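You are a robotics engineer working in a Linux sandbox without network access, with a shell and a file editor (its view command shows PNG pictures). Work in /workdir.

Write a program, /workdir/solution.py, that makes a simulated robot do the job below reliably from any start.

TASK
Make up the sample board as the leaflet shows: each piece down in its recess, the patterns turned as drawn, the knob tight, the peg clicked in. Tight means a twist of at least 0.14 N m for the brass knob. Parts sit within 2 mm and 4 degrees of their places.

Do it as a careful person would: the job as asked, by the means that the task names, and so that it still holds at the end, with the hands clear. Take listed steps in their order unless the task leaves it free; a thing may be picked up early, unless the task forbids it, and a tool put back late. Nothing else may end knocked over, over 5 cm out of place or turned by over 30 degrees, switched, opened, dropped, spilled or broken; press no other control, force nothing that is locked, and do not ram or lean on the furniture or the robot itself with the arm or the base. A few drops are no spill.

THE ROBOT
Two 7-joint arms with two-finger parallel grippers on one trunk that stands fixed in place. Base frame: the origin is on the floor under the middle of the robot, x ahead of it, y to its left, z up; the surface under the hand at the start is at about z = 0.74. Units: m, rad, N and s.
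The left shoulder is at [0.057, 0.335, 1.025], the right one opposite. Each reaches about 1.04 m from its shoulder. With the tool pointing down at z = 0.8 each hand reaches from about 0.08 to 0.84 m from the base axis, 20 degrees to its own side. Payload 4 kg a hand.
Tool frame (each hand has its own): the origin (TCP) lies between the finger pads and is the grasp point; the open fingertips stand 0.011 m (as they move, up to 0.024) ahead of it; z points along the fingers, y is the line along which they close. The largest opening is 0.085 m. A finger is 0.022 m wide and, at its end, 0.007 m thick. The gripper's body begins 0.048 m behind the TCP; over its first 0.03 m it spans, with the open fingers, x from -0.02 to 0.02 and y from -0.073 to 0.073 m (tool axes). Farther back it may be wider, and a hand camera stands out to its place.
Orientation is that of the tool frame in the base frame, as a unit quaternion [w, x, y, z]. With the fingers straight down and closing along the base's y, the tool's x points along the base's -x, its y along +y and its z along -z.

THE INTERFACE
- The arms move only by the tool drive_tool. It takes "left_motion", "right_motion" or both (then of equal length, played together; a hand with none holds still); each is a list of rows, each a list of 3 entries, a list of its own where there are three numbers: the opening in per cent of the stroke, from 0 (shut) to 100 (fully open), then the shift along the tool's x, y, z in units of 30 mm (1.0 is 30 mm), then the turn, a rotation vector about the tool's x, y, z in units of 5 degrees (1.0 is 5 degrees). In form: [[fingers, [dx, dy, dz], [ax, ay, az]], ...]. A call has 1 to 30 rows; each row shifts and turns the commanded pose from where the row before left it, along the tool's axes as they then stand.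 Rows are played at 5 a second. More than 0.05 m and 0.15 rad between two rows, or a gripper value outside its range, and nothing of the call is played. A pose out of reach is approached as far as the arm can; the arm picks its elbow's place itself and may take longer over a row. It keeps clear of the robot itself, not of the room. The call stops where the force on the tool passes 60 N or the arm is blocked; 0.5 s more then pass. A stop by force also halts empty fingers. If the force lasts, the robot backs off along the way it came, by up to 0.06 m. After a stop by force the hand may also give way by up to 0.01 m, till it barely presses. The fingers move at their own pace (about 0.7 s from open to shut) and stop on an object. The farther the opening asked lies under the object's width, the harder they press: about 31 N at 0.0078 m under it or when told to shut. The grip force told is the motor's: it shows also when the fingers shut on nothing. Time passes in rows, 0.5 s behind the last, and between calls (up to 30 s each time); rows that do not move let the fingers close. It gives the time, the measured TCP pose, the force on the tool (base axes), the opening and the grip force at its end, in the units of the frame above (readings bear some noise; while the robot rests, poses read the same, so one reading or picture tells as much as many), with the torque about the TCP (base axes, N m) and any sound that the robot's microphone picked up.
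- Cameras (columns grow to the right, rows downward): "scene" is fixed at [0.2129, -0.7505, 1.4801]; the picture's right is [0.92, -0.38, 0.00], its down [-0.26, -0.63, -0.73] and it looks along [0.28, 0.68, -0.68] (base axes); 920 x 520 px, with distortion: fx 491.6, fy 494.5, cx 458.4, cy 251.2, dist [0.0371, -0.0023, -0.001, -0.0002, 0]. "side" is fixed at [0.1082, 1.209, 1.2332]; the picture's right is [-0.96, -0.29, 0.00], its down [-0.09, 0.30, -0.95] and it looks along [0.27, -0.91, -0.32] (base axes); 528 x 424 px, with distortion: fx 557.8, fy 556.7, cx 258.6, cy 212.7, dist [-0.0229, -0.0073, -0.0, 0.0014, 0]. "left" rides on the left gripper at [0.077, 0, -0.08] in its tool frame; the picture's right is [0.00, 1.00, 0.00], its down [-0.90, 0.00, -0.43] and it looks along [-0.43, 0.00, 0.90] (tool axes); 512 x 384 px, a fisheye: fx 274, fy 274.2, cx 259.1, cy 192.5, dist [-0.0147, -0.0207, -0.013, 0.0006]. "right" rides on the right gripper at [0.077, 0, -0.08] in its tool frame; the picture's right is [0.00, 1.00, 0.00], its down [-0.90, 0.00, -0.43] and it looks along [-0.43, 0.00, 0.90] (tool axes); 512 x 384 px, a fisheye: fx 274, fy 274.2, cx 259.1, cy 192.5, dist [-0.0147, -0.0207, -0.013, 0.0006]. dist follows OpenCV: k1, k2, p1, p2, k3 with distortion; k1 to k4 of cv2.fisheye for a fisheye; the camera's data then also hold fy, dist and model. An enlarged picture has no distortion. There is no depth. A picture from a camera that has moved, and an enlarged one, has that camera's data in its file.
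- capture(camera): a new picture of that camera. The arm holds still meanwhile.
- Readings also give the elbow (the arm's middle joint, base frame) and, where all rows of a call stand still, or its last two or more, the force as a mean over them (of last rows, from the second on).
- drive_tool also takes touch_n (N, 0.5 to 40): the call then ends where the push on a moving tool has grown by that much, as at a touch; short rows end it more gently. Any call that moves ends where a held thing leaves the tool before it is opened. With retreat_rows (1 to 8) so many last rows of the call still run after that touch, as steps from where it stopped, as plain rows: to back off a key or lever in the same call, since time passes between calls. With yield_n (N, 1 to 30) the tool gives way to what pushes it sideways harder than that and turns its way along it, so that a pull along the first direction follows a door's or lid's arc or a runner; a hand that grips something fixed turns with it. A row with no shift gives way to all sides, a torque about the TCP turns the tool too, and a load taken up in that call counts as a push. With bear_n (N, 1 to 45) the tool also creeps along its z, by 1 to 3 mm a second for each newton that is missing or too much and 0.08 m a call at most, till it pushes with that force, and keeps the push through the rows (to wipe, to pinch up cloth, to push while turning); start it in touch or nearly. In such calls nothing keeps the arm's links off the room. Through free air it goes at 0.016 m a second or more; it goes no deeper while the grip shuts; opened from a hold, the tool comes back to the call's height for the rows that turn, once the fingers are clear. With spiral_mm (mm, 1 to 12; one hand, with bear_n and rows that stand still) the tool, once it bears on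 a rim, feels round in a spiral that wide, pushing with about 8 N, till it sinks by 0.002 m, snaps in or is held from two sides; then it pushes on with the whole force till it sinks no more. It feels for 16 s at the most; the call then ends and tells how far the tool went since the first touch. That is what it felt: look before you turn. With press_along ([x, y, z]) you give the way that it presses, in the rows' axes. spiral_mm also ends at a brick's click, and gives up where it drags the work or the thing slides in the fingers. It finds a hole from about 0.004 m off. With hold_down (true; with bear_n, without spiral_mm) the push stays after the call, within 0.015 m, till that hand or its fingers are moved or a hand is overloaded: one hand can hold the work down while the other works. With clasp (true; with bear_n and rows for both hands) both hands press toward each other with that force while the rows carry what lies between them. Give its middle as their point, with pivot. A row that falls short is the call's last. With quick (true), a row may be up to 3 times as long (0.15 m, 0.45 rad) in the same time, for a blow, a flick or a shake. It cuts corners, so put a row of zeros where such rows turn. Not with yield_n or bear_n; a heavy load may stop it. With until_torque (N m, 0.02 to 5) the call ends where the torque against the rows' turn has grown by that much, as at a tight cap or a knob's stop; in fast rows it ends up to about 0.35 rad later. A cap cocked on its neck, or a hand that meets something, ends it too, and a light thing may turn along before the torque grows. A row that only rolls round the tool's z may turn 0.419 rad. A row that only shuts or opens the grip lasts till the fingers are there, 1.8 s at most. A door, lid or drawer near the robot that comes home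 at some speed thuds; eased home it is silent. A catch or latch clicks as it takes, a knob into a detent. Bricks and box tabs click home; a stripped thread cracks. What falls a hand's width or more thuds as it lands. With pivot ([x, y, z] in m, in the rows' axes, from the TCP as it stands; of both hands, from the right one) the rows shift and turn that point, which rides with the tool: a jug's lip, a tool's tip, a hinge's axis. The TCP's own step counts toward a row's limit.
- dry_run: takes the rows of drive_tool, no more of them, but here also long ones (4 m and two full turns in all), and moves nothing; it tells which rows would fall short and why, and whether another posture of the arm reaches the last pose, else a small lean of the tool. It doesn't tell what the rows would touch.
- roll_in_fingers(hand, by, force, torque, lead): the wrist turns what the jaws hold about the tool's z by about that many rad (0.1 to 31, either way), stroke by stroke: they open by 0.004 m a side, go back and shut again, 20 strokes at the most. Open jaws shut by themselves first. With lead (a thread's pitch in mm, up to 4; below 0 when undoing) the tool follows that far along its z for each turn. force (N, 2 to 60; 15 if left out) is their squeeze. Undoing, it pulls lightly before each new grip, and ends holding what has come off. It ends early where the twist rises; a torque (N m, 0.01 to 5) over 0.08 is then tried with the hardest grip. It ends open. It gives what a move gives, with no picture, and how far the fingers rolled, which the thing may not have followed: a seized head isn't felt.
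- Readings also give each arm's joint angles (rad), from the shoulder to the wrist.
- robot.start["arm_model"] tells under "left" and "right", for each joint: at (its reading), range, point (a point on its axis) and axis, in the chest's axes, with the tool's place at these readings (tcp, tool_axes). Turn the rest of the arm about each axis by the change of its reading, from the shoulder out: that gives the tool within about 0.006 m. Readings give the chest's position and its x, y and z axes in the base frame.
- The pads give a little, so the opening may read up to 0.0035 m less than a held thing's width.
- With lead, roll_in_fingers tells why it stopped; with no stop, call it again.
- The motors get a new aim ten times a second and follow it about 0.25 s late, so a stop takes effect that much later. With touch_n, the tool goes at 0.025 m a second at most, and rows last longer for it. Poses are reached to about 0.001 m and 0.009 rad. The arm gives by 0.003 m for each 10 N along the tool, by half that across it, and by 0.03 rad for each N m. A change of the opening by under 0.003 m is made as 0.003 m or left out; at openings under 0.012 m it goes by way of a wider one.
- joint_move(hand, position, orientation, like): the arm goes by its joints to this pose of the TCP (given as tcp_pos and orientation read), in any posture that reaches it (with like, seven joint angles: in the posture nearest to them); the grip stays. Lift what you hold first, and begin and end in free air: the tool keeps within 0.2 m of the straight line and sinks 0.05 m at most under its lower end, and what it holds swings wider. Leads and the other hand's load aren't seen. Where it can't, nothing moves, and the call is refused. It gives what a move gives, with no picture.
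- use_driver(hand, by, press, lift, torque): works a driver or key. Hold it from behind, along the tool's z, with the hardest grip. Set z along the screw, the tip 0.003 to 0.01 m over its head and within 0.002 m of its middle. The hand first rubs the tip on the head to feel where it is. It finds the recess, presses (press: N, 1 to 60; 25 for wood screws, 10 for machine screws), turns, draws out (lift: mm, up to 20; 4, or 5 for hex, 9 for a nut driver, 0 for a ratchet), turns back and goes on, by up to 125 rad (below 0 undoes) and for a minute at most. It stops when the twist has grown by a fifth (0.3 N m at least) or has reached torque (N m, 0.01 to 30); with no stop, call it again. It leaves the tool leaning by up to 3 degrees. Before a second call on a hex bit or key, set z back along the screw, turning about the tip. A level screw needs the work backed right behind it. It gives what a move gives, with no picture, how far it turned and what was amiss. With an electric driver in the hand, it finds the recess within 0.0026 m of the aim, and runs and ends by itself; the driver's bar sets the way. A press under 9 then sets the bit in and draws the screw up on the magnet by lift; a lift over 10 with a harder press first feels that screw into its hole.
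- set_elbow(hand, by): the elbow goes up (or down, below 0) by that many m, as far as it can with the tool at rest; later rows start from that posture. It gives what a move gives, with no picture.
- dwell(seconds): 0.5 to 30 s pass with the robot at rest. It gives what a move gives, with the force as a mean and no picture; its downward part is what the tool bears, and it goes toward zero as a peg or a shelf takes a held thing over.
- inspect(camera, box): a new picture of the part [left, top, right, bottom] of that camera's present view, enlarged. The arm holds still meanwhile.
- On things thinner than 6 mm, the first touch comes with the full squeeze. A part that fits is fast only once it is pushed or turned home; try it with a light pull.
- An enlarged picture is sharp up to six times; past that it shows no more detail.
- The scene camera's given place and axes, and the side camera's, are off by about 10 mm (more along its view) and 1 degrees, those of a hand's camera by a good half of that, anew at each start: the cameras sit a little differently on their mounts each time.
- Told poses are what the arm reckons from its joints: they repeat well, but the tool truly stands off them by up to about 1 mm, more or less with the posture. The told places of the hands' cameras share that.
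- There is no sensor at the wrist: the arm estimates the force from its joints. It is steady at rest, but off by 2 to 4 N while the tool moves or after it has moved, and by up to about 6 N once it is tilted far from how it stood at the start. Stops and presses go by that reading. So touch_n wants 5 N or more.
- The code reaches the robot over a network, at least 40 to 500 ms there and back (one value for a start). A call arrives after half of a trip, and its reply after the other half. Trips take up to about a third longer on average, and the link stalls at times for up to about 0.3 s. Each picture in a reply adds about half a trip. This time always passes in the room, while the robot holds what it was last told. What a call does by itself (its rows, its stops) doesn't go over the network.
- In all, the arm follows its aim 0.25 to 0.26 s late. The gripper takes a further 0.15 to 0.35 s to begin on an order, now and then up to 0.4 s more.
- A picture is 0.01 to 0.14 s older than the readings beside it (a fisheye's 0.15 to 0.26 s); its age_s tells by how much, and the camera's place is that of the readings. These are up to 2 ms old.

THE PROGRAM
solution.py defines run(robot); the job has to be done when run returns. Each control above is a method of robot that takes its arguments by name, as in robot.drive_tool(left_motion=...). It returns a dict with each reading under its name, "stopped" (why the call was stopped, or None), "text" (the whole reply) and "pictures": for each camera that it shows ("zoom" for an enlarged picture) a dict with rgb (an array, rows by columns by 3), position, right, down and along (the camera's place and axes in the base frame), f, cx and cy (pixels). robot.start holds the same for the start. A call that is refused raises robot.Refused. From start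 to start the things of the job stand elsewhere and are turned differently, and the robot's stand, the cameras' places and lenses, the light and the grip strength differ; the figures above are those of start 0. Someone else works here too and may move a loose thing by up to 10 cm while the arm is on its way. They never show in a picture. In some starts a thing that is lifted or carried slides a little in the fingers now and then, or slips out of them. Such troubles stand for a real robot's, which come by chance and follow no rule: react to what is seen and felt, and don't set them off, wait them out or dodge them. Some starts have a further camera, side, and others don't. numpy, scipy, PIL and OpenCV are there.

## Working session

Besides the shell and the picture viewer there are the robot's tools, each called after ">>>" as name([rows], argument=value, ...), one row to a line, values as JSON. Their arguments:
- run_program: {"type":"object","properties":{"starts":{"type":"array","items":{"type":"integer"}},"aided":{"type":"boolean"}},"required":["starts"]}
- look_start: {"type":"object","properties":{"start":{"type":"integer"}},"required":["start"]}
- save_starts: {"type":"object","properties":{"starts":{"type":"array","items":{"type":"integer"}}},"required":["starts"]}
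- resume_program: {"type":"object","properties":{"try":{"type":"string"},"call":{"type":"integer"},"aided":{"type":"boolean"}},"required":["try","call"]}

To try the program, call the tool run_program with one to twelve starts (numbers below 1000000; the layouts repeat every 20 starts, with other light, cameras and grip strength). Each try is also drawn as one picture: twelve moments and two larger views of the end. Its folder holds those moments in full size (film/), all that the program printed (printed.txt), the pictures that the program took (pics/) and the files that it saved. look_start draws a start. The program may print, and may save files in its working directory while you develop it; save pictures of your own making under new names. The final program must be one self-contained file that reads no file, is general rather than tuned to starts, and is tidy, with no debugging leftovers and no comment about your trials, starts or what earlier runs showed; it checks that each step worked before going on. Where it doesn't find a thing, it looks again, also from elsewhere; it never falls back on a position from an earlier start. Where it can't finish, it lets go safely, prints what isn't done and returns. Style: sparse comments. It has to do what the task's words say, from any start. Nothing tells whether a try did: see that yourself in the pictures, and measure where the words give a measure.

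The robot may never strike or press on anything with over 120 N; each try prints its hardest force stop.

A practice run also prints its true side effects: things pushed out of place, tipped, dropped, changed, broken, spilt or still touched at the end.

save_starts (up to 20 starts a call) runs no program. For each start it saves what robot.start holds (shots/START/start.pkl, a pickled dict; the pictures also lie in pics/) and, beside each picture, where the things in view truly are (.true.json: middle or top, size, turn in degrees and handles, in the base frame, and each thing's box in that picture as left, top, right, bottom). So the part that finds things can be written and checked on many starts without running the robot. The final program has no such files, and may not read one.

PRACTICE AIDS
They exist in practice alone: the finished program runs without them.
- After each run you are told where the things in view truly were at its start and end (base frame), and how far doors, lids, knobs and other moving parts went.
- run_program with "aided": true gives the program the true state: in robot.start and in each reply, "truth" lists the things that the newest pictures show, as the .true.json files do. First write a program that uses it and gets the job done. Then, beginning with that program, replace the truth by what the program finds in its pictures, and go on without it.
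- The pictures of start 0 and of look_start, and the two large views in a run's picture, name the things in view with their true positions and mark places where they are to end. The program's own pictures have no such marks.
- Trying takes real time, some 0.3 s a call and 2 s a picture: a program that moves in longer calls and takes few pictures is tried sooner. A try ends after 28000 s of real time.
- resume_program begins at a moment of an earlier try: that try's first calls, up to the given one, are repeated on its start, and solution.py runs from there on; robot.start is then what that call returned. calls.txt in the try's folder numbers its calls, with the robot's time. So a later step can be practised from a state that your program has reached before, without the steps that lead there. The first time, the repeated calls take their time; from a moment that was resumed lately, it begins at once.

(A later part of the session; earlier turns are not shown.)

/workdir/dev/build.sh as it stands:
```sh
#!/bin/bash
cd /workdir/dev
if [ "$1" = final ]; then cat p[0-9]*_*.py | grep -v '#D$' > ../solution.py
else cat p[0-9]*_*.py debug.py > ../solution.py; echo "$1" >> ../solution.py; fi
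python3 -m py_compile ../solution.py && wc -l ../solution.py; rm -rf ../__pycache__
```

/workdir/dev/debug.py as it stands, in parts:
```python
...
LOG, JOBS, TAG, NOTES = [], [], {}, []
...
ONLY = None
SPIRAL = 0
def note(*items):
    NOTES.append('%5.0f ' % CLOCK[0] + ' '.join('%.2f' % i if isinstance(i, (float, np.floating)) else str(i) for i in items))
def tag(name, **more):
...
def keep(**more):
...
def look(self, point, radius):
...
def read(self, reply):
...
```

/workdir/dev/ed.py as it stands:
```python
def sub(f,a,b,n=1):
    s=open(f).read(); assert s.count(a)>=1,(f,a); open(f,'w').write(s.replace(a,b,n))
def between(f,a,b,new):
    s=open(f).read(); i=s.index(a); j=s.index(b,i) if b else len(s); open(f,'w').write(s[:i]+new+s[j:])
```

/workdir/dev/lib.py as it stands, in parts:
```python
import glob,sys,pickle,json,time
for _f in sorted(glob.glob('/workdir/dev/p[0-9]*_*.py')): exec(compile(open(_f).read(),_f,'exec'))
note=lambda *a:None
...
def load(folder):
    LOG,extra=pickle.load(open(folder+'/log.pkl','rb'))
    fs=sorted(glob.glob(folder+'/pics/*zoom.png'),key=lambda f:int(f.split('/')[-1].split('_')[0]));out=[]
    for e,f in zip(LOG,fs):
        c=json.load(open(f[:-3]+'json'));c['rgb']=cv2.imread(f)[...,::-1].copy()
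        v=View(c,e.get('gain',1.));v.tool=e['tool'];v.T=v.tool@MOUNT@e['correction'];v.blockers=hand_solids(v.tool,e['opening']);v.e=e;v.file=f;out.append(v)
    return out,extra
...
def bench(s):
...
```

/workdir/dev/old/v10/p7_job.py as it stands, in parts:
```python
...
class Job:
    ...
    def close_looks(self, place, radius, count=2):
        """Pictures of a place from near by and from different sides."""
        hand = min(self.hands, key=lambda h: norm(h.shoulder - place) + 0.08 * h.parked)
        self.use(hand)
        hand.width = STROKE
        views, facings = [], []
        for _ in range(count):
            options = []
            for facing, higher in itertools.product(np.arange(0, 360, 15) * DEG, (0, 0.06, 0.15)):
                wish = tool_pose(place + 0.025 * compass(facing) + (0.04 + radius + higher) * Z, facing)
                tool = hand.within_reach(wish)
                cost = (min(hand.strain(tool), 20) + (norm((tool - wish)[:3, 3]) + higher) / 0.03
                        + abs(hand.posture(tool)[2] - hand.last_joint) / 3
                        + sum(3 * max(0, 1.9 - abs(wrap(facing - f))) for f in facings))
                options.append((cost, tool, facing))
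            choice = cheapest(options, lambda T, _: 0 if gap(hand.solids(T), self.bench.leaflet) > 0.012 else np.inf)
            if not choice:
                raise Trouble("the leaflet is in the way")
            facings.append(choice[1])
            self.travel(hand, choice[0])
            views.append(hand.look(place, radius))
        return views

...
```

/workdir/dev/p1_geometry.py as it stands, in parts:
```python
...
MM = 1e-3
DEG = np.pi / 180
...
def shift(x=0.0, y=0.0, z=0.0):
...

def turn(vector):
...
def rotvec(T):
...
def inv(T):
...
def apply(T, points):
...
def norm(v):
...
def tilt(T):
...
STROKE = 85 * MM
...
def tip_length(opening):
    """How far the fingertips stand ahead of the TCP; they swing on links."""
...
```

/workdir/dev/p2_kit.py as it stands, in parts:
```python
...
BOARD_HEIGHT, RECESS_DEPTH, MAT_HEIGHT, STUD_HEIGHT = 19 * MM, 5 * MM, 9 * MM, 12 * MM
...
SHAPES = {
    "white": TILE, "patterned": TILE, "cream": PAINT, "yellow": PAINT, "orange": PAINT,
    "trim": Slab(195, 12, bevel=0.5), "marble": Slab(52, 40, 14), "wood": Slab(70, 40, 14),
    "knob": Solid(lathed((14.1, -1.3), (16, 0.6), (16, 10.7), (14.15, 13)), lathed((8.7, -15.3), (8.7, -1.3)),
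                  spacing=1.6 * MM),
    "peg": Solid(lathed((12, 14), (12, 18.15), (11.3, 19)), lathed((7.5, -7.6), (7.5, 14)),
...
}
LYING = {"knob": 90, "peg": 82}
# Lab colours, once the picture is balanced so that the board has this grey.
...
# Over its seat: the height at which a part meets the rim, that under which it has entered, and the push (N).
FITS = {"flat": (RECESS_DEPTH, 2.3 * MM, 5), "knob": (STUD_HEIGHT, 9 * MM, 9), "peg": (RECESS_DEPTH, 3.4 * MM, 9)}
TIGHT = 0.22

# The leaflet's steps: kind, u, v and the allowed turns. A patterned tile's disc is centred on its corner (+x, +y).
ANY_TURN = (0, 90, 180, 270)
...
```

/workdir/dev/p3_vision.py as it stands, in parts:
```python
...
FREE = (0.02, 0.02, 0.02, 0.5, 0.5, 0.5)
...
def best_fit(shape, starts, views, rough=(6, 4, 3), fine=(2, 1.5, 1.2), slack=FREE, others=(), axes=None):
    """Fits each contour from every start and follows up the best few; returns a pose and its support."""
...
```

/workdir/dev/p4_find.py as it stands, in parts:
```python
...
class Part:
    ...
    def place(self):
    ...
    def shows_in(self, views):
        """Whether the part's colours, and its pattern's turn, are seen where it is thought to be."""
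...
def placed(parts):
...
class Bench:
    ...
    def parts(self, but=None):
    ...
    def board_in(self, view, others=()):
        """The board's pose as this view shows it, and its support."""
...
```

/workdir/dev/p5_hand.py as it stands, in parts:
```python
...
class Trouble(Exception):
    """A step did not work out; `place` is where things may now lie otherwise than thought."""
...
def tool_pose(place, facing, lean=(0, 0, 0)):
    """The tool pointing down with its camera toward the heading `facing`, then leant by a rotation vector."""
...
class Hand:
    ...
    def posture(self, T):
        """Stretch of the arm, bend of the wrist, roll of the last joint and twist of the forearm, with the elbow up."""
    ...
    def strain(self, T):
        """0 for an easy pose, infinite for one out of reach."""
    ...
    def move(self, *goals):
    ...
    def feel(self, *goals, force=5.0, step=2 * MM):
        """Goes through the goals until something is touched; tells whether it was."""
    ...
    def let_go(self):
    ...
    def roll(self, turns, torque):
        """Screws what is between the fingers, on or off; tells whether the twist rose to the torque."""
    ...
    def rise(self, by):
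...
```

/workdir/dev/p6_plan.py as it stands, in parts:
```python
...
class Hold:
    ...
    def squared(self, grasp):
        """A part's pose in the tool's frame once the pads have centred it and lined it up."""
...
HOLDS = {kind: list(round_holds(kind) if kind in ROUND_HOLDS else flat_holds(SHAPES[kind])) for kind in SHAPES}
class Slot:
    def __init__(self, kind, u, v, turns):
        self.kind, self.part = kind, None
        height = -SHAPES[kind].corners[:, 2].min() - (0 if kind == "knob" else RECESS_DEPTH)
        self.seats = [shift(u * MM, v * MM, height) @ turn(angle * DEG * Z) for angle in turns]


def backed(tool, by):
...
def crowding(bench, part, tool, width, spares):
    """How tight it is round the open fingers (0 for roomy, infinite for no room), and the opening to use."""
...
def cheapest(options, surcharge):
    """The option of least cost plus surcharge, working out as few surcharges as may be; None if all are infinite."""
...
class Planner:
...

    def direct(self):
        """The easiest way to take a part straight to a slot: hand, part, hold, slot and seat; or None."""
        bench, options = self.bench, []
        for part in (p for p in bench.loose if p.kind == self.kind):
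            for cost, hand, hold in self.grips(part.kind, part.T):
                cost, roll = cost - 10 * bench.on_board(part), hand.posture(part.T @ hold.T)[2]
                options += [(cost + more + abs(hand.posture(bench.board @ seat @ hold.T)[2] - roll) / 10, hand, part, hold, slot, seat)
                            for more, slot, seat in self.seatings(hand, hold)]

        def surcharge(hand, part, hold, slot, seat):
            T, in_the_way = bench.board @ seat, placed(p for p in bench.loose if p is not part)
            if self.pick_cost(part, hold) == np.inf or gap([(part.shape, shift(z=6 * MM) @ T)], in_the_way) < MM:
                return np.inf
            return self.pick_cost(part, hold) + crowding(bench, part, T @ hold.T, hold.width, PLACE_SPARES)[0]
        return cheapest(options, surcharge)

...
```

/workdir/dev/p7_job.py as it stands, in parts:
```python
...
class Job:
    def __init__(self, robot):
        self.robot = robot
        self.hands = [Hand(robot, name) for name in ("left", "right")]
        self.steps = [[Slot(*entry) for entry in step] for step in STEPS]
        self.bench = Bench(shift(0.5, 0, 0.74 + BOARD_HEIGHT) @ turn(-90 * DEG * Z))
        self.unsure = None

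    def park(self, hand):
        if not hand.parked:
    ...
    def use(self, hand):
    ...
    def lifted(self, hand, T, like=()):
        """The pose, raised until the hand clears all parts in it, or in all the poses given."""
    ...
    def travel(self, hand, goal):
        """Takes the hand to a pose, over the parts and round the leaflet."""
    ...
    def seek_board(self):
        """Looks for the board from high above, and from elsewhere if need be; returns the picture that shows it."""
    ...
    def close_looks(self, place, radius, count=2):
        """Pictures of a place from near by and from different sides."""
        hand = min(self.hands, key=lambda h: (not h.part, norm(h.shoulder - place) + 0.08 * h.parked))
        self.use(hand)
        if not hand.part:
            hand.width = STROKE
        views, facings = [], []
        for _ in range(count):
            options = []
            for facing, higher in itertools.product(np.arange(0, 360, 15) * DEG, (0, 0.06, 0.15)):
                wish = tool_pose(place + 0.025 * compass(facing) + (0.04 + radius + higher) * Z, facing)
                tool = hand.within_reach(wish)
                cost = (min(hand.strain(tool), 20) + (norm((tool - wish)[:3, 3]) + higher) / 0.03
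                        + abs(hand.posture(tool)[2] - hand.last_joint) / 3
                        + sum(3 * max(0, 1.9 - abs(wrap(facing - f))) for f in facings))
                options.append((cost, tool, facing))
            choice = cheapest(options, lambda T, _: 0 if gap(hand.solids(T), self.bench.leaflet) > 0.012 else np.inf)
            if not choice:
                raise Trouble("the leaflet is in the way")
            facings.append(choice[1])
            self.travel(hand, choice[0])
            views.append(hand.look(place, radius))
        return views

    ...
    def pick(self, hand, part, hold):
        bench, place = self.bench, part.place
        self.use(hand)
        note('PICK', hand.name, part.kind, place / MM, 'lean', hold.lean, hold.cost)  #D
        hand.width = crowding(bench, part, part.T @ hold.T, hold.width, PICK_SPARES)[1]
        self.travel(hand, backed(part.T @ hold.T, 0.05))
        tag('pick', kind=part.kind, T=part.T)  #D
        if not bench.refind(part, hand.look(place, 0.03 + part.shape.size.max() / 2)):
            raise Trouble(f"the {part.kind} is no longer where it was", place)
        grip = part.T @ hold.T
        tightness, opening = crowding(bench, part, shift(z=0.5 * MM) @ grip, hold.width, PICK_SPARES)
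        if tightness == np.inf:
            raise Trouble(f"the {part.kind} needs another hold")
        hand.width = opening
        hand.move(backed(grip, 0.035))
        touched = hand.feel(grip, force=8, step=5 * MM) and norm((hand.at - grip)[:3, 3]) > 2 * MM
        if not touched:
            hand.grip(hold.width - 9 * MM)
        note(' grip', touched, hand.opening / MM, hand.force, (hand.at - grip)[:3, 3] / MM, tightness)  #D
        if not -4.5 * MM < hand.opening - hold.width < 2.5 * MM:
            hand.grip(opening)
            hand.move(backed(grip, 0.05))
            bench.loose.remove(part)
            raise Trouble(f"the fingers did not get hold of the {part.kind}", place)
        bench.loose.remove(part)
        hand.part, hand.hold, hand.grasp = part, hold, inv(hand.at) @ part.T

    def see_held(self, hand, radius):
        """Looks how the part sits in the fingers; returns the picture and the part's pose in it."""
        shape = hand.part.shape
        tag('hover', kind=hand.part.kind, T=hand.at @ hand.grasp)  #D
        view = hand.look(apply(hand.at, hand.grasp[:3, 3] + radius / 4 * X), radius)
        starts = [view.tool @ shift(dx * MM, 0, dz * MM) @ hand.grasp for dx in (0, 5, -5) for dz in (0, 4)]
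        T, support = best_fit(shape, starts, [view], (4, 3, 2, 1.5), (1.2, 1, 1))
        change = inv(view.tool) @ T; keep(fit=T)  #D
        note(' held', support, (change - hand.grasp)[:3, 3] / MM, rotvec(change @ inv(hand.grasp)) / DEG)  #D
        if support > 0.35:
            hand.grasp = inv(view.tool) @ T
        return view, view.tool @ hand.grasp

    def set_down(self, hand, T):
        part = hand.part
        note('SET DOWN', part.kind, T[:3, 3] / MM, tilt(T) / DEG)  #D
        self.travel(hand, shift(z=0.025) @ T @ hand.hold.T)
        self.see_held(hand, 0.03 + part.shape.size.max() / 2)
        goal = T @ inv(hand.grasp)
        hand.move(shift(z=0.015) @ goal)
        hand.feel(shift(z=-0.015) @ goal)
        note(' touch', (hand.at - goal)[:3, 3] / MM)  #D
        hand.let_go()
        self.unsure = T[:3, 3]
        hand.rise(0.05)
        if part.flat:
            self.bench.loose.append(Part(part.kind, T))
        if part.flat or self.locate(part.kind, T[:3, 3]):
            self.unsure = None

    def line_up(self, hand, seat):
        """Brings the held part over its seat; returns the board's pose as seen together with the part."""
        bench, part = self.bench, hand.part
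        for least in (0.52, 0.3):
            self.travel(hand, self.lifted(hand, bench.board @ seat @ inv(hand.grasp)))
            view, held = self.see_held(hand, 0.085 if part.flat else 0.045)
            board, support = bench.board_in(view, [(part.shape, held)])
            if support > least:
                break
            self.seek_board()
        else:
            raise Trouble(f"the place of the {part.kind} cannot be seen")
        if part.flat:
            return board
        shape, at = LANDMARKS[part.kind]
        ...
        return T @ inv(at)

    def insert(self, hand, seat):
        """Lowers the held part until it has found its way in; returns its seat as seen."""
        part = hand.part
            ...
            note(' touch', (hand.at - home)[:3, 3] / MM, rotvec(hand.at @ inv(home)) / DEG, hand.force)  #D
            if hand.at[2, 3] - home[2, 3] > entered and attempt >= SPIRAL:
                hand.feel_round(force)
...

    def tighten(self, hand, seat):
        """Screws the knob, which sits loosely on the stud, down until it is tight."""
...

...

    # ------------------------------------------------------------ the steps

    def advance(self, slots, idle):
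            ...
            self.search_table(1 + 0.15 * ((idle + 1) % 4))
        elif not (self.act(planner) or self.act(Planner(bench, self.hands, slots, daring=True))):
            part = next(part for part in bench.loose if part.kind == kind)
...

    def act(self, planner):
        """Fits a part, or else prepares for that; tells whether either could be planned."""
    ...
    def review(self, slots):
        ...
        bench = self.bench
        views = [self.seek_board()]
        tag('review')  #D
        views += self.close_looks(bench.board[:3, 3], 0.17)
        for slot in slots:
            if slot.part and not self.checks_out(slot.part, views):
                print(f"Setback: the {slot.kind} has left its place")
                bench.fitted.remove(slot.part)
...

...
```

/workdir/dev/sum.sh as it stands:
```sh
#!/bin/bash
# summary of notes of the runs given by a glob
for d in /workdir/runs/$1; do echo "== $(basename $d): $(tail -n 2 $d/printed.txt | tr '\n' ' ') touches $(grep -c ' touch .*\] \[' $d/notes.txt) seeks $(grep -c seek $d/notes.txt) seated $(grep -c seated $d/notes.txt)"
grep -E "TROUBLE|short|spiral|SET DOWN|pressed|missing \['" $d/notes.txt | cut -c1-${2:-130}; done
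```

```bash
cd /workdir/dev && mkdir -p old/v12 && cp p*_*.py old/v12/ && cat > /tmp/e.py <<'E'
import sys;sys.path.insert(0,'/workdir/dev')
from ed import *
import re,glob
f='p7_job.py'
sub(f,'''        hand = min(self.hands, key=lambda h: (not h.part, norm(h.shoulder - place) + 0.08 * h.parked))
        self.use(hand)
        if not hand.part:
            hand.width = STROKE
        views, facings = [], []
''','''        hand = min(self.hands, key=lambda h: norm(h.shoulder - place) + 0.08 * h.parked)
        self.use(hand)
        hand.width, views, facings = STROKE, [], []
''')
sub(f,"        self.unsure = None\n\n    def park","        self.unsure, self.doubted = None, False\n\n    def park")
sub(f,'''        hand.part, hand.hold, hand.grasp = part, hold, inv(hand.at) @ part.T
''','''        hand.part, hand.hold, hand.grasp = part, hold, hold.squared(inv(hand.at) @ part.T)
        for listener in self.hands:
            listener.heard = ""
''')
between(f,'''        T, support = best_fit(shape, starts, [view], (4, 3, 2, 1.5), (1.2, 1, 1))
''','''        change = inv(view.tool)''','''        # The pads keep a flat part lined up, but now and then it pivots between them.
        slacks = [(0.02, 0.5 * MM, 0.02, 0.005, pivot, 0.01) for pivot in (0.5, 0.008)] if hand.part.flat else [FREE]
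        fits = [best_fit(shape, starts, [view], (4, 3, 2, 1.5), (1.2, 1, 1), slack, axes=view.tool) for slack in slacks]
        (T, support), (square, square_support) = fits[0], fits[-1]
        if support < square_support + 0.1 and norm(rotvec(T @ inv(square))) > 3 * DEG:
            T, support = square, square_support
        if hand.part.flat:
            T = shift(*EDGE_SHRINK * (view.eye - T[:3, 3])) @ T
''')
between(f,'''        for least in (0.52, 0.3):''','''        if part.flat:
            return board''','''        self.travel(hand, self.lifted(hand, bench.board @ seat @ inv(hand.grasp)))
        view, held = self.see_held(hand, 0.085 if part.flat else 0.045)
        board, support = bench.board_in(view, [(part.shape, held)])
        if support < (0.3 if self.doubted else 0.55):
            self.doubted = True
            raise Trouble(f"the place for the {part.kind} is not where it was", apply(bench.board, seat[:3, 3]))
''')
sub(f,"attempt >= SPIRAL","attempt > 0")
between(f,"    def tighten(self","    # ------------------------------------------------------------ the steps",'''    def poise(self, place, width):
        """Brings the handiest hand upright over a place; returns it and its pose at that place."""
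        options = [(hand.strain(tool) + hand.parked + abs(hand.posture(tool)[2] - hand.last_joint) / 3, hand, tool)
                   for hand in self.hands for tool in (tool_pose(place, a * DEG) for a in range(0, 360, 30))]
        choice = cheapest(options, lambda _, tool: crowding(self.bench, None, tool, width, (1,))[0])
        if not choice:
            raise Trouble("there is no room for the fingers")
        hand, tool = choice
        self.use(hand)
        hand.width = width
        self.travel(hand, backed(tool, 0.015))
        return choice

    def tighten(self, seat, hand, tool):
        """Screws the knob down the stud; tells whether it is tight. A knob that binds early is undone a turn."""
        shape, tight = SHAPES["knob"], False
        for _ in range(10):
            tag('screw', kind='knob', T=seat)  #D
            view = hand.look(seat[:3, 3], 0.045)
            starts = [shift(z=height * MM) @ seat for height in (0, 3, 6, 9)]
            T, support = best_fit(shape, starts, [view], (3, 2, 1.5), (1.2, 1, 1), (1 * MM, 1 * MM, 0.01, 0.1, 0.1, 0.1))
            height = T[2, 3] - seat[2, 3]
            note(' screw', support, (T - seat)[:3, 3] / MM, tilt(T) / DEG, tight); keep(fit=T)  #D
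            if support < 0.4 or tight and height < 2 * MM:
                return tight
            hand.move(shift(z=height) @ tool)
            if tight:
                hand.roll(-1, 2 * TIGHT)
            tight = hand.roll(2, TIGHT)
        return False

    def clicked(self):
        return any(sound in hand.heard for hand in self.hands for sound in ("snap", "click"))

    def click(self, seat):
        """Presses on the peg's head with shut fingers; tells whether it clicked."""
        hand, tool = self.poise(seat[:3, 3] + (SHAPES["peg"].size[2] / 2 + tip_length(0)) * Z, 0)
        hand.feel(backed(tool, -0.014), backed(tool, 0.01), force=30)
        note(' pressed', (hand.at - tool)[:3, 3] / MM, hand.heard)  #D
        hand.rise(0.05)
        return self.clicked()

    def is_seated(self, part, views=None):
        """Whether the part is seen to lie down in its place, in these views or else in closer ones."""
        tag('check', kind=part.kind, T=part.T)  #D
        looks = views or self.close_looks(part.place, 0.04 + part.shape.size.max() / 2)
        T, support = best_fit(part.shape, [part.T], looks, (4, 3, 2, 1.5), (1.2, 1, 1),
                              (2 * MM, 2 * MM, 5 * MM, 0.2, 0.2, 0.05), placed(self.bench.parts(but=part)))
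        off = apply(T, part.shape.corners) - apply(part.T, part.shape.corners)
        note(' seated', support, off.mean(0) / MM, off[:, 2].max() / MM, tilt(T) / DEG, part.shows_in(looks)); keep(fit=T)  #D
        true = support > 0.4 and norm(off.mean(0)[:2]) < 4.5 * MM and off[:, 2].max() < 2.8 * MM and part.shows_in(looks)
        return true or bool(views) and self.is_seated(part)

    def sign_off(self, slot, part, tight, views=None):
        """Counts a part as fitted once it is down in its place and fast."""
        if not self.is_seated(part, views):
            raise Trouble(f"the {part.kind} is not down in its place", part.place)
        if not (part.flat or tight or part.kind == "peg" and (self.clicked() or self.click(part.T))):
            raise Trouble(f"the {part.kind} is not fast", part.place)
        slot.part, self.unsure, self.doubted = part, None, False
        self.bench.fitted.append(part)

    def fit_part(self, hand, slot, seat):
        part = Part(slot.kind, self.bench.board @ seat)
        seen = self.insert(hand, seat)
        hand.let_go()
        self.unsure = part.place
        tight = part.kind == "knob" and self.tighten(seen, hand, seen @ hand.hold.T)
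        hand.rise(0.05)
        tag('check', kind=part.kind, T=part.T)  #D
        self.sign_off(slot, part, tight, [hand.look(part.place, 0.04 + part.shape.size.max() / 2)])

    def adopt(self, slot, found, seat):
        """Finishes a part that was found in its place already."""
        part, tight = Part(slot.kind, self.bench.board @ seat), False
        note('ADOPT', part.kind)  #D
        self.bench.loose.remove(found)
        self.unsure, slot.adoptions = part.place, slot.adoptions + 1
        if part.kind == "knob":
            upright = next(hold for hold in HOLDS["knob"] if hold.final)
            hand, tool = self.poise((part.T @ upright.T)[:3, 3], upright.width + 12 * MM)
            tight = self.tighten(part.T, hand, tool)
            hand.rise(0.05)
        self.sign_off(slot, part, tight)

''')
sub(f,'''        elif not (self.act(planner)''','''        elif lodged := planner.lodged():
            self.adopt(*lodged)
        elif not (self.act(planner)''')
between(f,'''        views = [self.seek_board()]
        tag('review')''','''                print(f"Setback: the {slot''','''        views = [self.seek_board()]
        for slot in slots:
            if slot.part and not (slot.part.flat and slot.part.shows_in(views) or self.is_seated(slot.part)):
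''')
f='p6_plan.py'
sub(f,"self.kind, self.part = kind, None","self.kind, self.part, self.adoptions = kind, None, 0")
sub(f,"    def direct(self):",'''    def lodged(self):
        """A loose part that lies in one of the slots: slot, part and seat; or None. No knob is pulled off its stud."""
        for slot, part in itertools.product(self.slots, self.bench.loose):
            for seat in slot.seats if part.kind == slot.kind else ():
                off = inv(self.bench.board @ seat) @ part.T
                on_stud = part.kind == "knob" and tilt(off) < 15 * DEG
                sunk = off[2, 3] < 3.5 * MM and norm(rotvec(off)) < (5 if part.flat else 15) * DEG and slot.adoptions < 2
                if norm(off[:2, 3]) < 4 * MM and (on_stud or sunk):
                    return slot, part, seat
        return None

    def direct(self):''')
f='p2_kit.py'
sub(f,"(RECESS_DEPTH, 2.3 * MM, 5)","(RECESS_DEPTH, 2.7 * MM, 5)")
sub(f,'LYING = {','# Rounded edges make a flat part look this much smaller than it is.\nEDGE_SHRINK = 0.0045\nLYING = {')
for f in glob.glob('/workdir/dev/p[0-9]_*.py'):
    s=open(f).read()
    for a,b in dict(white='white tile',patterned='patterned tile',cream='cream sample',yellow='yellow sample',orange='orange sample',marble='marble sample',wood='wood sample').items():
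        s=s.replace(f'"{a}"',f'"{b}"')
    open(f,'w').write(s)
sub('debug.py','SPIRAL = 0\n','')
sub('lib.py',"    fs=sorted(","""    N={k.split()[0]:k for k in SHAPES};n=lambda k:N[k.split()[0]]
    for e in LOG:
        if 'kind' in e: e['kind']=n(e['kind'])
        if e.get('bench'): e['bench']=(*e['bench'][:3],*[[(n(k),T) for k,T in l] for l in e['bench'][3:]])
    fs=sorted(""")
E
python3 /tmp/e.py && grep -h -B3 -A3 -E "pressed" ../runs/01[01]_*/notes.txt | cut -c1-150 | head -60; cat p2_kit.py | sed -n 1,26p
```

```text
 1176   short left [  0.    1.8 -12.9] [0.2 0.7 0. ] None [ 0.8  1.1  0.5  0.7 -0.6  1.2 -2.5] [ 69.8 112.8 273.9 -10.1]
 1177  board 0.99 [ 0.2 -0.2  0. ] [-0.1 -0.   0.9]
 1177  seated 0.69 [ 0.1 -0.4  1.1] 1.34 1.33 True
 1191  pressed [1.3 0.1 0.1] snap
 1192   short right [ -1.   -0.5 -12.3] [-0.1  0.   0.1] None [ 0.3  0.9 -0.   1.2  0.   1.1 -0.8] [ 62.2 113.1 -80.8  -0.3]
--
  444   short left [-1.4  0.7 -9.9] [ 0.1  0.5 -0.2] None [ 0.8  1.1  0.5  0.7 -0.6  1.2 -2.6] [ 69.5 111.  274.3 -10.9]
  446  board 0.98 [-0.2  0.5  0.1] [-0.4 -0.1  1.7]
  446  seated 0.72 [ 0.2 -0.6  1.4] 1.52 0.62 True
  459  pressed [-0.5  1.7  0. ] snap
  463 seek 0.76 [0.1 0.7 1.2]
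  469  board 0.76 [0.  0.7 1. ] [ 0.5  0.3 -0.9]
  469  board 0.92 [-0.   0.4  0.2] [ 0.8 -0.5 -0.8]
# ---------------------------------------------------------------- the kit (mm; u right and v up in the leaflet's plan)

BOARD_HEIGHT, RECESS_DEPTH, MAT_HEIGHT, STUD_HEIGHT = 19 * MM, 5 * MM, 9 * MM, 12 * MM
BOARD = Solid(block((-143, 143), (-145, 145), (-19, 0)), spacing=5 * MM)
STUD = Solid(lathed((3, 0), (3, 11), (2, 12)), spacing=0.7 * MM)
LEAFLET = Slab(420, 297, 2, spacing=0.01)
TILE, PAINT = Slab(45, 45), Slab(60, 40)
SHAPES = {
    "white tile": TILE, "patterned tile": TILE, "cream sample": PAINT, "yellow sample": PAINT, "orange sample": PAINT,
    "trim": Slab(195, 12, bevel=0.5), "marble sample": Slab(52, 40, 14), "wood sample": Slab(70, 40, 14),
    "knob": Solid(lathed((14.1, -1.3), (16, 0.6), (16, 10.7), (14.15, 13)), lathed((8.7, -15.3), (8.7, -1.3)),
                  spacing=1.6 * MM),
    "peg": Solid(lathed((12, 14), (12, 18.15), (11.3, 19)), lathed((7.5, -7.6), (7.5, 14)),
                 block((-7.75, 7.75), (-7.75, 7.75), (-19, -7.6)), spacing=1.6 * MM),
}
# Rounded edges make a flat part look this much smaller than it is.
EDGE_SHRINK = 0.0045
LYING = {"knob": 90, "peg": 82}
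# Lab colours, once the picture is balanced so that the board has this grey.
BOARD_GREY = 94
COLOURS = {
    "white tile": (82, 2, 4), "patterned tile": (78, -3, 48), "cream sample": (81, 1, 12), "yellow sample": (77, -5, 56),
    "orange sample": (66, 12, 55), "marble sample": (68, 3, 3), "wood sample": (68, 5, 23),
}
COLUMNS = (-105, -55, -5, 45)
RECESSES = (
```

```bash
cd /workdir/dev && ./build.sh "" && python3 -m pyflakes ../solution.py 2>/dev/null | head
```

```text
1686 ../solution.py
```

>>> run_program(starts=[23,28,31,33,36,39], aided=true)

```text
start 23: the program ran to its end; ended at 953 s after 423 calls; force stops 0; side effects: none; picture: runs/013_start23/film.png
truly, at the start (base frame, m): sample board middle [0.58, -0.06, 0.755], turned -83.0 degrees; white tile middle [0.44, 0.359, 0.755], turned -37.0 degrees; white tile middle [0.485, -0.523, 0.752], turned 107.0 degrees; white tile middle [0.419, 0.198, 0.753], turned 99.0 degrees; white tile middle [0.42, -0.425, 0.753], turned -134.0 degrees; white tile middle [0.607, 0.234, 0.755], turned 73.0 degrees; white tile middle [0.609, -0.392, 0.755], turned 14.0 degrees; white tile middle [0.552, 0.372, 0.755], turned -38.0 degrees; white tile middle [0.568, -0.511, 0.754], turned -161.0 degrees; brass trim middle [0.693, 0.253, 0.755], turned -90.0 degrees; patterned tile middle [0.701, 0.398, 0.753], turned -64.0 degrees; patterned tile middle [0.515, -0.309, 0.755], turned 79.0 degrees; patterned tile middle [0.543, 0.168, 0.755], turned -90.0 degrees; patterned tile middle [0.543, -0.373, 0.755], turned -90.0 degrees; cream paint sample middle [0.616, -0.317, 0.755], turned -172.0 degrees; yellow paint sample middle [0.648, 0.147, 0.755], turned -90.0 degrees
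truly, at the end (base frame, m): sample board middle [0.58, -0.06, 0.755], turned -83.0 degrees; white tile middle [0.519, 0.038, 0.76], turned -83.0 degrees; white tile middle [0.47, -0.069, 0.76], turned -173.0 degrees; white tile middle [0.537, -0.11, 0.76], turned 97.0 degrees; white tile middle [0.526, -0.011, 0.76], turned 7.0 degrees; white tile middle [0.464, -0.019, 0.76], turned 7.0 degrees; white tile middle [0.476, -0.118, 0.76], turned 7.0 degrees; white tile middle [0.457, 0.031, 0.76], turned -83.0 degrees; white tile middle [0.532, -0.061, 0.76], turned -83.0 degrees; brass trim middle [0.574, -0.031, 0.76], turned -83.0 degrees; patterned tile middle [0.609, 0.049, 0.76], turned 7.0 degrees; patterned tile middle [0.62, -0.05, 0.76], turned 97.0 degrees; patterned tile middle [0.615, -0.001, 0.76], turned -83.0 degrees; patterned tile middle [0.627, -0.1, 0.76], turned -173.0 degrees; cream paint sample middle [0.669, 0.049, 0.76], turned -83.0 degrees; yellow paint sample middle [0.679, -0.018, 0.76], turned -83.0 degrees
Setback: the white tile slipped out of the fingers
Setback: the patterned tile slipped out of the fingers
Setback: the marble sample slipped out of the fingers
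The sample board is made up.
sim 953 cpu 44

start 28: the program ran to its end; ended at 807 s after 391 calls; force stops 0; side effects: none; picture: runs/013_start28/film.png
truly, at the start (base frame, m): sample board middle [0.435, -0.015, 0.755], turned -88.0 degrees; white tile middle [0.318, 0.388, 0.755], turned -90.0 degrees; white tile middle [0.271, -0.359, 0.755], turned -77.0 degrees; white tile middle [0.291, 0.453, 0.752], turned -21.0 degrees; white tile middle [0.289, -0.457, 0.755], turned -114.0 degrees; white tile middle [0.393, 0.303, 0.755], turned -90.0 degrees; white tile middle [0.364, -0.262, 0.755], turned 3.0 degrees; white tile middle [0.292, 0.182, 0.755], turned 50.0 degrees; white tile middle [0.387, -0.431, 0.755], turned -87.0 degrees; brass trim middle [0.543, 0.303, 0.755], turned -90.0 degrees; patterned tile middle [0.318, 0.303, 0.755], turned -90.0 degrees; patterned tile middle [0.298, -0.28, 0.755], turned -13.0 degrees; patterned tile middle [0.393, 0.218, 0.755], turned -90.0 degrees; patterned tile middle [0.383, -0.346, 0.755], turned -87.0 degrees; cream paint sample middle [0.546, -0.231, 0.755], turned 37.0 degrees; yellow paint sample middle [0.458, 0.184, 0.755], turned 94.0 degrees
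truly, at the end (base frame, m): sample board middle [0.435, -0.015, 0.755], turned -88.0 degrees; white tile middle [0.321, 0.085, 0.76], turned -178.0 degrees; white tile middle [0.387, -0.012, 0.76], turned -87.0 degrees; white tile middle [0.385, 0.037, 0.76], turned 92.0 degrees; white tile middle [0.328, -0.064, 0.76], turned 2.0 degrees; white tile middle [0.383, 0.088, 0.76], turned -88.0 degrees; white tile middle [0.323, 0.035, 0.76], turned 2.0 degrees; white tile middle [0.39, -0.062, 0.76], turned 2.0 degrees; white tile middle [0.325, -0.014, 0.76], turned 3.0 degrees; brass trim middle [0.431, 0.015, 0.76], turned -88.0 degrees; patterned tile middle [0.479, -0.058, 0.76], turned -178.0 degrees; patterned tile middle [0.478, -0.009, 0.76], turned 92.0 degrees; patterned tile middle [0.475, 0.041, 0.76], turned -88.0 degrees; patterned tile middle [0.473, 0.091, 0.76], turned 2.0 degrees; cream paint sample middle [0.534, 0.086, 0.76], turned 93.0 degrees; yellow paint sample middle [0.537, 0.02, 0.76], turned 92.0 degrees
Setback: the white tile has slid too far in the fingers
Setback: the white tile slipped out of the fingers
Setback: the patterned tile is no longer where it was
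The sample board is made up.
sim 807 cpu 42

start 31: the program ran to its end; ended at 905 s after 425 calls; force stops 0; side effects: none; picture: runs/013_start31/film.png
truly, at the start (base frame, m): sample board middle [0.566, -0.062, 0.755], turned -89.0 degrees; white tile middle [0.425, 0.397, 0.752], turned 178.0 degrees; white tile middle [0.441, -0.409, 0.755], turned -112.0 degrees; white tile middle [0.472, 0.128, 0.755], turned -42.0 degrees; white tile middle [0.47, -0.267, 0.755], turned -48.0 degrees; white tile middle [0.469, 0.232, 0.755], turned 68.0 degrees; white tile middle [0.542, -0.291, 0.755], turned -90.0 degrees; white tile middle [0.552, 0.324, 0.755], turned -47.0 degrees; white tile middle [0.427, -0.522, 0.753], turned -63.0 degrees; brass trim middle [0.693, 0.253, 0.755], turned -90.0 degrees; patterned tile middle [0.651, 0.272, 0.755], turned 93.0 degrees; patterned tile middle [0.682, -0.256, 0.755], turned -158.0 degrees; patterned tile middle [0.563, 0.236, 0.755], turned -29.0 degrees; patterned tile middle [0.619, -0.522, 0.752], turned -69.0 degrees; cream paint sample middle [0.617, -0.29, 0.755], turned -90.0 degrees; yellow paint sample middle [0.618, 0.149, 0.755], turned -104.0 degrees
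truly, at the end (base frame, m): sample board middle [0.566, -0.062, 0.755], turned -89.0 degrees; white tile middle [0.517, -0.007, 0.76], turned 90.0 degrees; white tile middle [0.519, -0.108, 0.76], turned -89.0 degrees; white tile middle [0.455, -0.008, 0.76], turned -90.0 degrees; white tile middle [0.456, -0.059, 0.76], turned 1.0 degrees; white tile middle [0.517, 0.042, 0.76], turned 90.0 degrees; white tile middle [0.457, -0.108, 0.76], turned -90.0 degrees; white tile middle [0.454, 0.042, 0.76], turned -89.0 degrees; white tile middle [0.518, -0.057, 0.76], turned 1.0 degrees; brass trim middle [0.563, -0.031, 0.76], turned -89.0 degrees; patterned tile middle [0.608, -0.056, 0.76], turned 91.0 degrees; patterned tile middle [0.609, -0.106, 0.76], turned -179.0 degrees; patterned tile middle [0.607, 0.043, 0.76], turned 1.0 degrees; patterned tile middle [0.607, -0.006, 0.76], turned -89.0 degrees; cream paint sample middle [0.667, 0.037, 0.76], turned -89.0 degrees; yellow paint sample middle [0.668, -0.03, 0.76], turned -89.0 degrees
Setback: the orange sample is no longer where it was
Setback: the marble sample does not go in
The sample board is made up.
sim 905 cpu 40

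start 33: the program ran to its end; ended at 1292 s after 782 calls; force stops 0; side effects: none; picture: runs/013_start33/film.png
truly, at the start (base frame, m): sample board middle [0.488, 0.04, 0.755], turned -90.0 degrees; white tile middle [0.447, 0.426, 0.755], turned 153.0 degrees; white tile middle [0.388, -0.296, 0.755], turned 104.0 degrees; white tile middle [0.312, 0.25, 0.752], turned -140.0 degrees; white tile middle [0.365, -0.412, 0.755], turned 160.0 degrees; white tile middle [0.538, 0.3, 0.755], turned 31.0 degrees; white tile middle [0.419, -0.197, 0.755], turned -87.0 degrees; white tile middle [0.422, 0.259, 0.755], turned -170.0 degrees; white tile middle [0.427, -0.367, 0.755], turned -87.0 degrees; brass trim middle [0.533, 0.361, 0.755], turned -173.0 degrees; patterned tile middle [0.356, 0.328, 0.755], turned 70.0 degrees; patterned tile middle [0.344, -0.2, 0.755], turned -87.0 degrees; patterned tile middle [0.527, 0.225, 0.755], turned -80.0 degrees; patterned tile middle [0.58, -0.232, 0.755], turned 96.0 degrees; cream paint sample middle [0.583, -0.148, 0.755], turned -18.0 degrees; yellow paint sample middle [0.386, 0.503, 0.751], turned -8.0 degrees
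truly, at the end (base frame, m): sample board middle [0.488, 0.04, 0.755], turned -90.0 degrees; white tile middle [0.44, 0.145, 0.76], turned 90.0 degrees; white tile middle [0.44, 0.045, 0.76], turned 180.0 degrees; white tile middle [0.378, -0.005, 0.76], turned -180.0 degrees; white tile middle [0.379, 0.145, 0.76], turned -90.0 degrees; white tile middle [0.378, 0.095, 0.76], turned 0.0 degrees; white tile middle [0.378, 0.045, 0.76], turned -90.0 degrees; white tile middle [0.44, 0.095, 0.76], turned 180.0 degrees; white tile middle [0.44, -0.005, 0.76], turned 0.0 degrees; brass trim middle [0.485, 0.07, 0.76], turned 90.0 degrees; patterned tile middle [0.53, 0.045, 0.76], turned 90.0 degrees; patterned tile middle [0.53, 0.145, 0.76], turned 0.0 degrees; patterned tile middle [0.53, 0.095, 0.76], turned -90.0 degrees; patterned tile middle [0.555, -0.132, 0.762], turned 96.0 degrees; cream paint sample middle [0.591, 0.137, 0.76], turned 90.0 degrees; yellow paint sample middle [0.592, 0.07, 0.76], turned -90.0 degrees
Setback: the yellow sample slipped out of the fingers
Setback: the orange sample is no longer where it was
Setback: the patterned tile slipped out of the fingers
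Not done: patterned tile, marble sample, wood sample, knob, peg.
sim 1292 cpu 114

start 36: the program ran to its end; ended at 1015 s after 459 calls; force stops 0; side effects: none; picture: runs/013_start36/film.png
truly, at the start (base frame, m): sample board middle [0.616, 0.05, 0.755], turned -93.0 degrees; white tile middle [0.483, 0.432, 0.755], turned 79.0 degrees; white tile middle [0.517, -0.297, 0.755], turned 112.0 degrees; white tile middle [0.477, 0.274, 0.754], turned 129.0 degrees; white tile middle [0.503, -0.211, 0.755], turned -85.0 degrees; white tile middle [0.6, 0.388, 0.755], turned 172.0 degrees; white tile middle [0.737, -0.264, 0.755], turned 176.0 degrees; white tile middle [0.591, 0.494, 0.755], turned -154.0 degrees; white tile middle [0.613, -0.401, 0.755], turned 138.0 degrees; brass trim middle [0.754, 0.44, 0.755], turned 160.0 degrees; patterned tile middle [0.519, 0.362, 0.755], turned -88.0 degrees; patterned tile middle [0.464, -0.145, 0.755], turned -21.0 degrees; patterned tile middle [0.597, 0.28, 0.755], turned -88.0 degrees; patterned tile middle [0.643, -0.326, 0.755], turned -76.0 degrees; cream paint sample middle [0.62, -0.166, 0.755], turned 38.0 degrees; yellow paint sample middle [0.658, 0.307, 0.755], turned -86.0 degrees
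truly, at the end (base frame, m): sample board middle [0.615, 0.05, 0.755], turned -93.0 degrees; white tile middle [0.506, 0.061, 0.76], turned -3.0 degrees; white tile middle [0.568, 0.058, 0.76], turned 177.0 degrees; white tile middle [0.57, 0.108, 0.76], turned 87.0 degrees; white tile middle [0.565, 0.008, 0.76], turned -93.0 degrees; white tile middle [0.509, 0.111, 0.76], turned 177.0 degrees; white tile middle [0.574, 0.157, 0.76], turned 177.0 degrees; white tile middle [0.512, 0.161, 0.76], turned 177.0 degrees; white tile middle [0.504, 0.011, 0.76], turned 177.0 degrees; brass trim middle [0.615, 0.08, 0.76], turned 87.0 degrees; patterned tile middle [0.655, 0.003, 0.76], turned 177.0 degrees; patterned tile middle [0.663, 0.152, 0.76], turned -3.0 degrees; patterned tile middle [0.661, 0.103, 0.76], turned -93.0 degrees; patterned tile middle [0.657, 0.053, 0.76], turned 87.0 degrees; cream paint sample middle [0.723, 0.141, 0.76], turned 87.0 degrees; yellow paint sample middle [0.72, 0.074, 0.76], turned -93.0 degrees
Setback: the white tile slipped out of the fingers
Setback: the white tile slipped out of the fingers
Setback: the patterned tile slipped out of the fingers
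Setback: the wood sample slipped out of the fingers
Setback: the wood sample slipped out of the fingers
Setback: the wood sample slipped out of the fingers
Setback: the peg is not fast
The sample board is made up.
sim 1015 cpu 58

start 39: the program ran to its end; ended at 976 s after 448 calls; force stops 0; side effects: none; picture: runs/013_start39/film.png
truly, at the start (base frame, m): sample board middle [0.588, -0.01, 0.755], turned -90.0 degrees; white tile middle [0.414, 0.392, 0.752], turned -37.0 degrees; white tile middle [0.447, -0.313, 0.755], turned -115.0 degrees; white tile middle [0.447, 0.243, 0.755], turned -91.0 degrees; white tile middle [0.722, -0.463, 0.752], turned -134.0 degrees; white tile middle [0.706, 0.165, 0.754], turned 89.0 degrees; white tile middle [0.526, -0.212, 0.755], turned 88.0 degrees; white tile middle [0.491, 0.38, 0.755], turned 61.0 degrees; white tile middle [0.547, -0.428, 0.755], turned -69.0 degrees; brass trim middle [0.739, 0.358, 0.754], turned 121.0 degrees; patterned tile middle [0.468, 0.303, 0.755], turned -90.0 degrees; patterned tile middle [0.708, -0.349, 0.755], turned -16.0 degrees; patterned tile middle [0.527, 0.236, 0.755], turned 92.0 degrees; patterned tile middle [0.45, -0.229, 0.755], turned 3.0 degrees; cream paint sample middle [0.418, -0.43, 0.753], turned -13.0 degrees; yellow paint sample middle [0.619, 0.204, 0.755], turned 37.0 degrees
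truly, at the end (base frame, m): sample board middle [0.588, -0.01, 0.755], turned -90.0 degrees; white tile middle [0.54, 0.044, 0.76], turned -90.0 degrees; white tile middle [0.541, -0.055, 0.76], turned -90.0 degrees; white tile middle [0.479, 0.044, 0.76], turned -90.0 degrees; white tile middle [0.54, -0.006, 0.76], turned -90.0 degrees; white tile middle [0.54, 0.095, 0.76], turned 90.0 degrees; white tile middle [0.478, -0.055, 0.76], turned 90.0 degrees; white tile middle [0.478, 0.095, 0.76], turned 0.0 degrees; white tile middle [0.479, -0.006, 0.76], turned 0.0 degrees; brass trim middle [0.584, 0.019, 0.76], turned 90.0 degrees; patterned tile middle [0.631, 0.045, 0.76], turned -90.0 degrees; patterned tile middle [0.63, -0.055, 0.76], turned -180.0 degrees; patterned tile middle [0.631, -0.005, 0.76], turned 90.0 degrees; patterned tile middle [0.63, 0.095, 0.76], turned 0.0 degrees; cream paint sample middle [0.69, 0.087, 0.76], turned -90.0 degrees; yellow paint sample middle [0.692, 0.02, 0.76], turned 90.0 degrees
Setback: the patterned tile slipped out of the fingers
Setback: the marble sample slipped out of the fingers
Setback: the marble sample slipped out of the fingers
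Setback: the peg is not down in its place
Setback: the peg is not down in its place
The sample board is made up.
sim 976 cpu 54
```

```bash
cd /workdir/dev && ./sum.sh '013_*' | cut -c1-150 | uniq -f1 | head -90; cat show.py; ls ../runs/013_start33 ../runs/013_start33/film
```

```text
== 013_start23: The sample board is made up. sim 953 cpu 44  touches 21 seeks 5 seated 22
  251 TROUBLE the white tile slipped out of the fingers
  484 TROUBLE the patterned tile slipped out of the fingers
  534 TROUBLE the marble sample slipped out of the fingers
  595 SET DOWN knob [ 494.4 -451.2  764.6] 90.00
  629 SET DOWN knob [ 613.7 -370.1  763.9] 0.00
  884 SET DOWN peg [655.7 170.2 767.6] 0.00
  932  pressed [-0.1  0.  10.2] snap
== 013_start28: The sample board is made up. sim 807 cpu 42  touches 22 seeks 4 seated 22
  218 TROUBLE the white tile has slid too far in the fingers
  218 SET DOWN white tile [ 410.9 -262.4  755.3] 0.00
  255 TROUBLE the white tile slipped out of the fingers
  390 TROUBLE the patterned tile is no longer where it was
  525 SET DOWN knob [ 500.5 -417.2  764.6] 0.00
  784  pressed [ 0.3 -0.3  9.7] snap
== 013_start31: The sample board is made up. sim 905 cpu 40  touches 26 seeks 4 seated 25
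  348 TROUBLE the orange sample is no longer where it was
  494  spiral [ 1.9 -0.2  4.4] [-0.7 -1.   0.3] [-1.  -0.3  0.8]
  509  spiral [ 2.3 -1.4  3.9] [-0.  -1.   0.2] [-0.1 -0.7  0.3]
  524  spiral [ 2.1 -1.1  3.8] [-0.3 -0.7  0.2] [ 0.2 -0.4  0.2]
  524 TROUBLE the marble sample does not go in
  524 SET DOWN marble sample [ 612.6 -333.4  756.1] 0.00
  803 SET DOWN peg [656.  289.2 759.4] 82.00
  839 SET DOWN peg [ 531.9 -294.8  768.1] 0.00
  888  pressed [ 0.2 -0.3  9.7] snap
== 013_start33: Not done: patterned tile, marble sample, wood sample, knob, peg. sim 1292 cpu 114  touches 15 seeks 20 seated 16
  356 TROUBLE the yellow sample slipped out of the fingers
  398 TROUBLE the orange sample is no longer where it was
  487 TROUBLE the patterned tile slipped out of the fingers
  501 missing ['patterned tile']
== 013_start36: The sample board is made up. sim 1015 cpu 58  touches 22 seeks 9 seated 25
  155 TROUBLE the white tile slipped out of the fingers
  428 SET DOWN orange sample [665.  406.2 755.4] 0.00
  510 TROUBLE the patterned tile slipped out of the fingers
  608 TROUBLE the wood sample slipped out of the fingers
  948  pressed [-1.3  0.9  9.7] 
  949 TROUBLE the peg is not fast
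  991  pressed [-0.1  0.7  9.9] snap
== 013_start39: The sample board is made up. sim 976 cpu 54  touches 22 seeks 8 seated 29
  503 TROUBLE the patterned tile slipped out of the fingers
  558 TROUBLE the marble sample slipped out of the fingers
  837 SET DOWN peg [ 491.  -241.7  768.2] 0.00
  882 TROUBLE the peg is not down in its place
  953  pressed [-0.3  0.5 10. ] snap
# usage: show.py run:t[,t..][:crop] ...
exec(open('/workdir/dev/lib.py').read())
ims=[];N=int(__import__("os").environ.get("N",380))
for a in sys.argv[1:]:
    a=a.split(':');V,_=load(glob.glob(f'/workdir/runs/{a[0]}')[0])
    for t in a[1].split(','):
        v=min(V,key=lambda v:abs(v.e['time']-float(t)))
        items=([(SHAPES[v.e['kind']],v.e['fit'])] if 'fit' in v.e and 'kind' in v.e else [])+([(RIMS,v.e['board'],(0,255,0)),(STUD,v.e['board']@STUD_PLACE,(0,255,0))] if 'board' in v.e else [])
        im=draw(v,items,k=2)
        if len(a)>2:
            c=v.project(v.e['fit'][:3,3])*2 if 'fit' in v.e else v.extent*1.;w=int(v.f*2*float(a[2]));im=cv2.getRectSubPix(im,(w,w),(float(c[0]),float(c[1])))
        im=cv2.resize(im,(N,N),interpolation=cv2.INTER_AREA);cv2.putText(im,'%s %.0f'%(v.e['tag'],v.e['time']),(4,14),0,.5,(255,0,255));ims.append(im)
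while len(ims)>4 and len(ims)%4: ims.append(ims[0]*0)
cv2.imwrite('/tmp/a.png',np.vstack([np.hstack(ims[i:i+4]) for i in range(0,len(ims),4)])[...,::-1])
../runs/013_start33:
calls.txt
film
film.png
log.pkl
notes.txt
pics
printed.txt
solution.py
texts.txt

../runs/013_start33/film:
00_0s.png
01_36s.png
02_104s.png
03_151s.png
04_215s.png
05_302s.png
06_467s.png
07_643s.png
08_797s.png
09_935s.png
10_1156s.png
11_1292s.png
```

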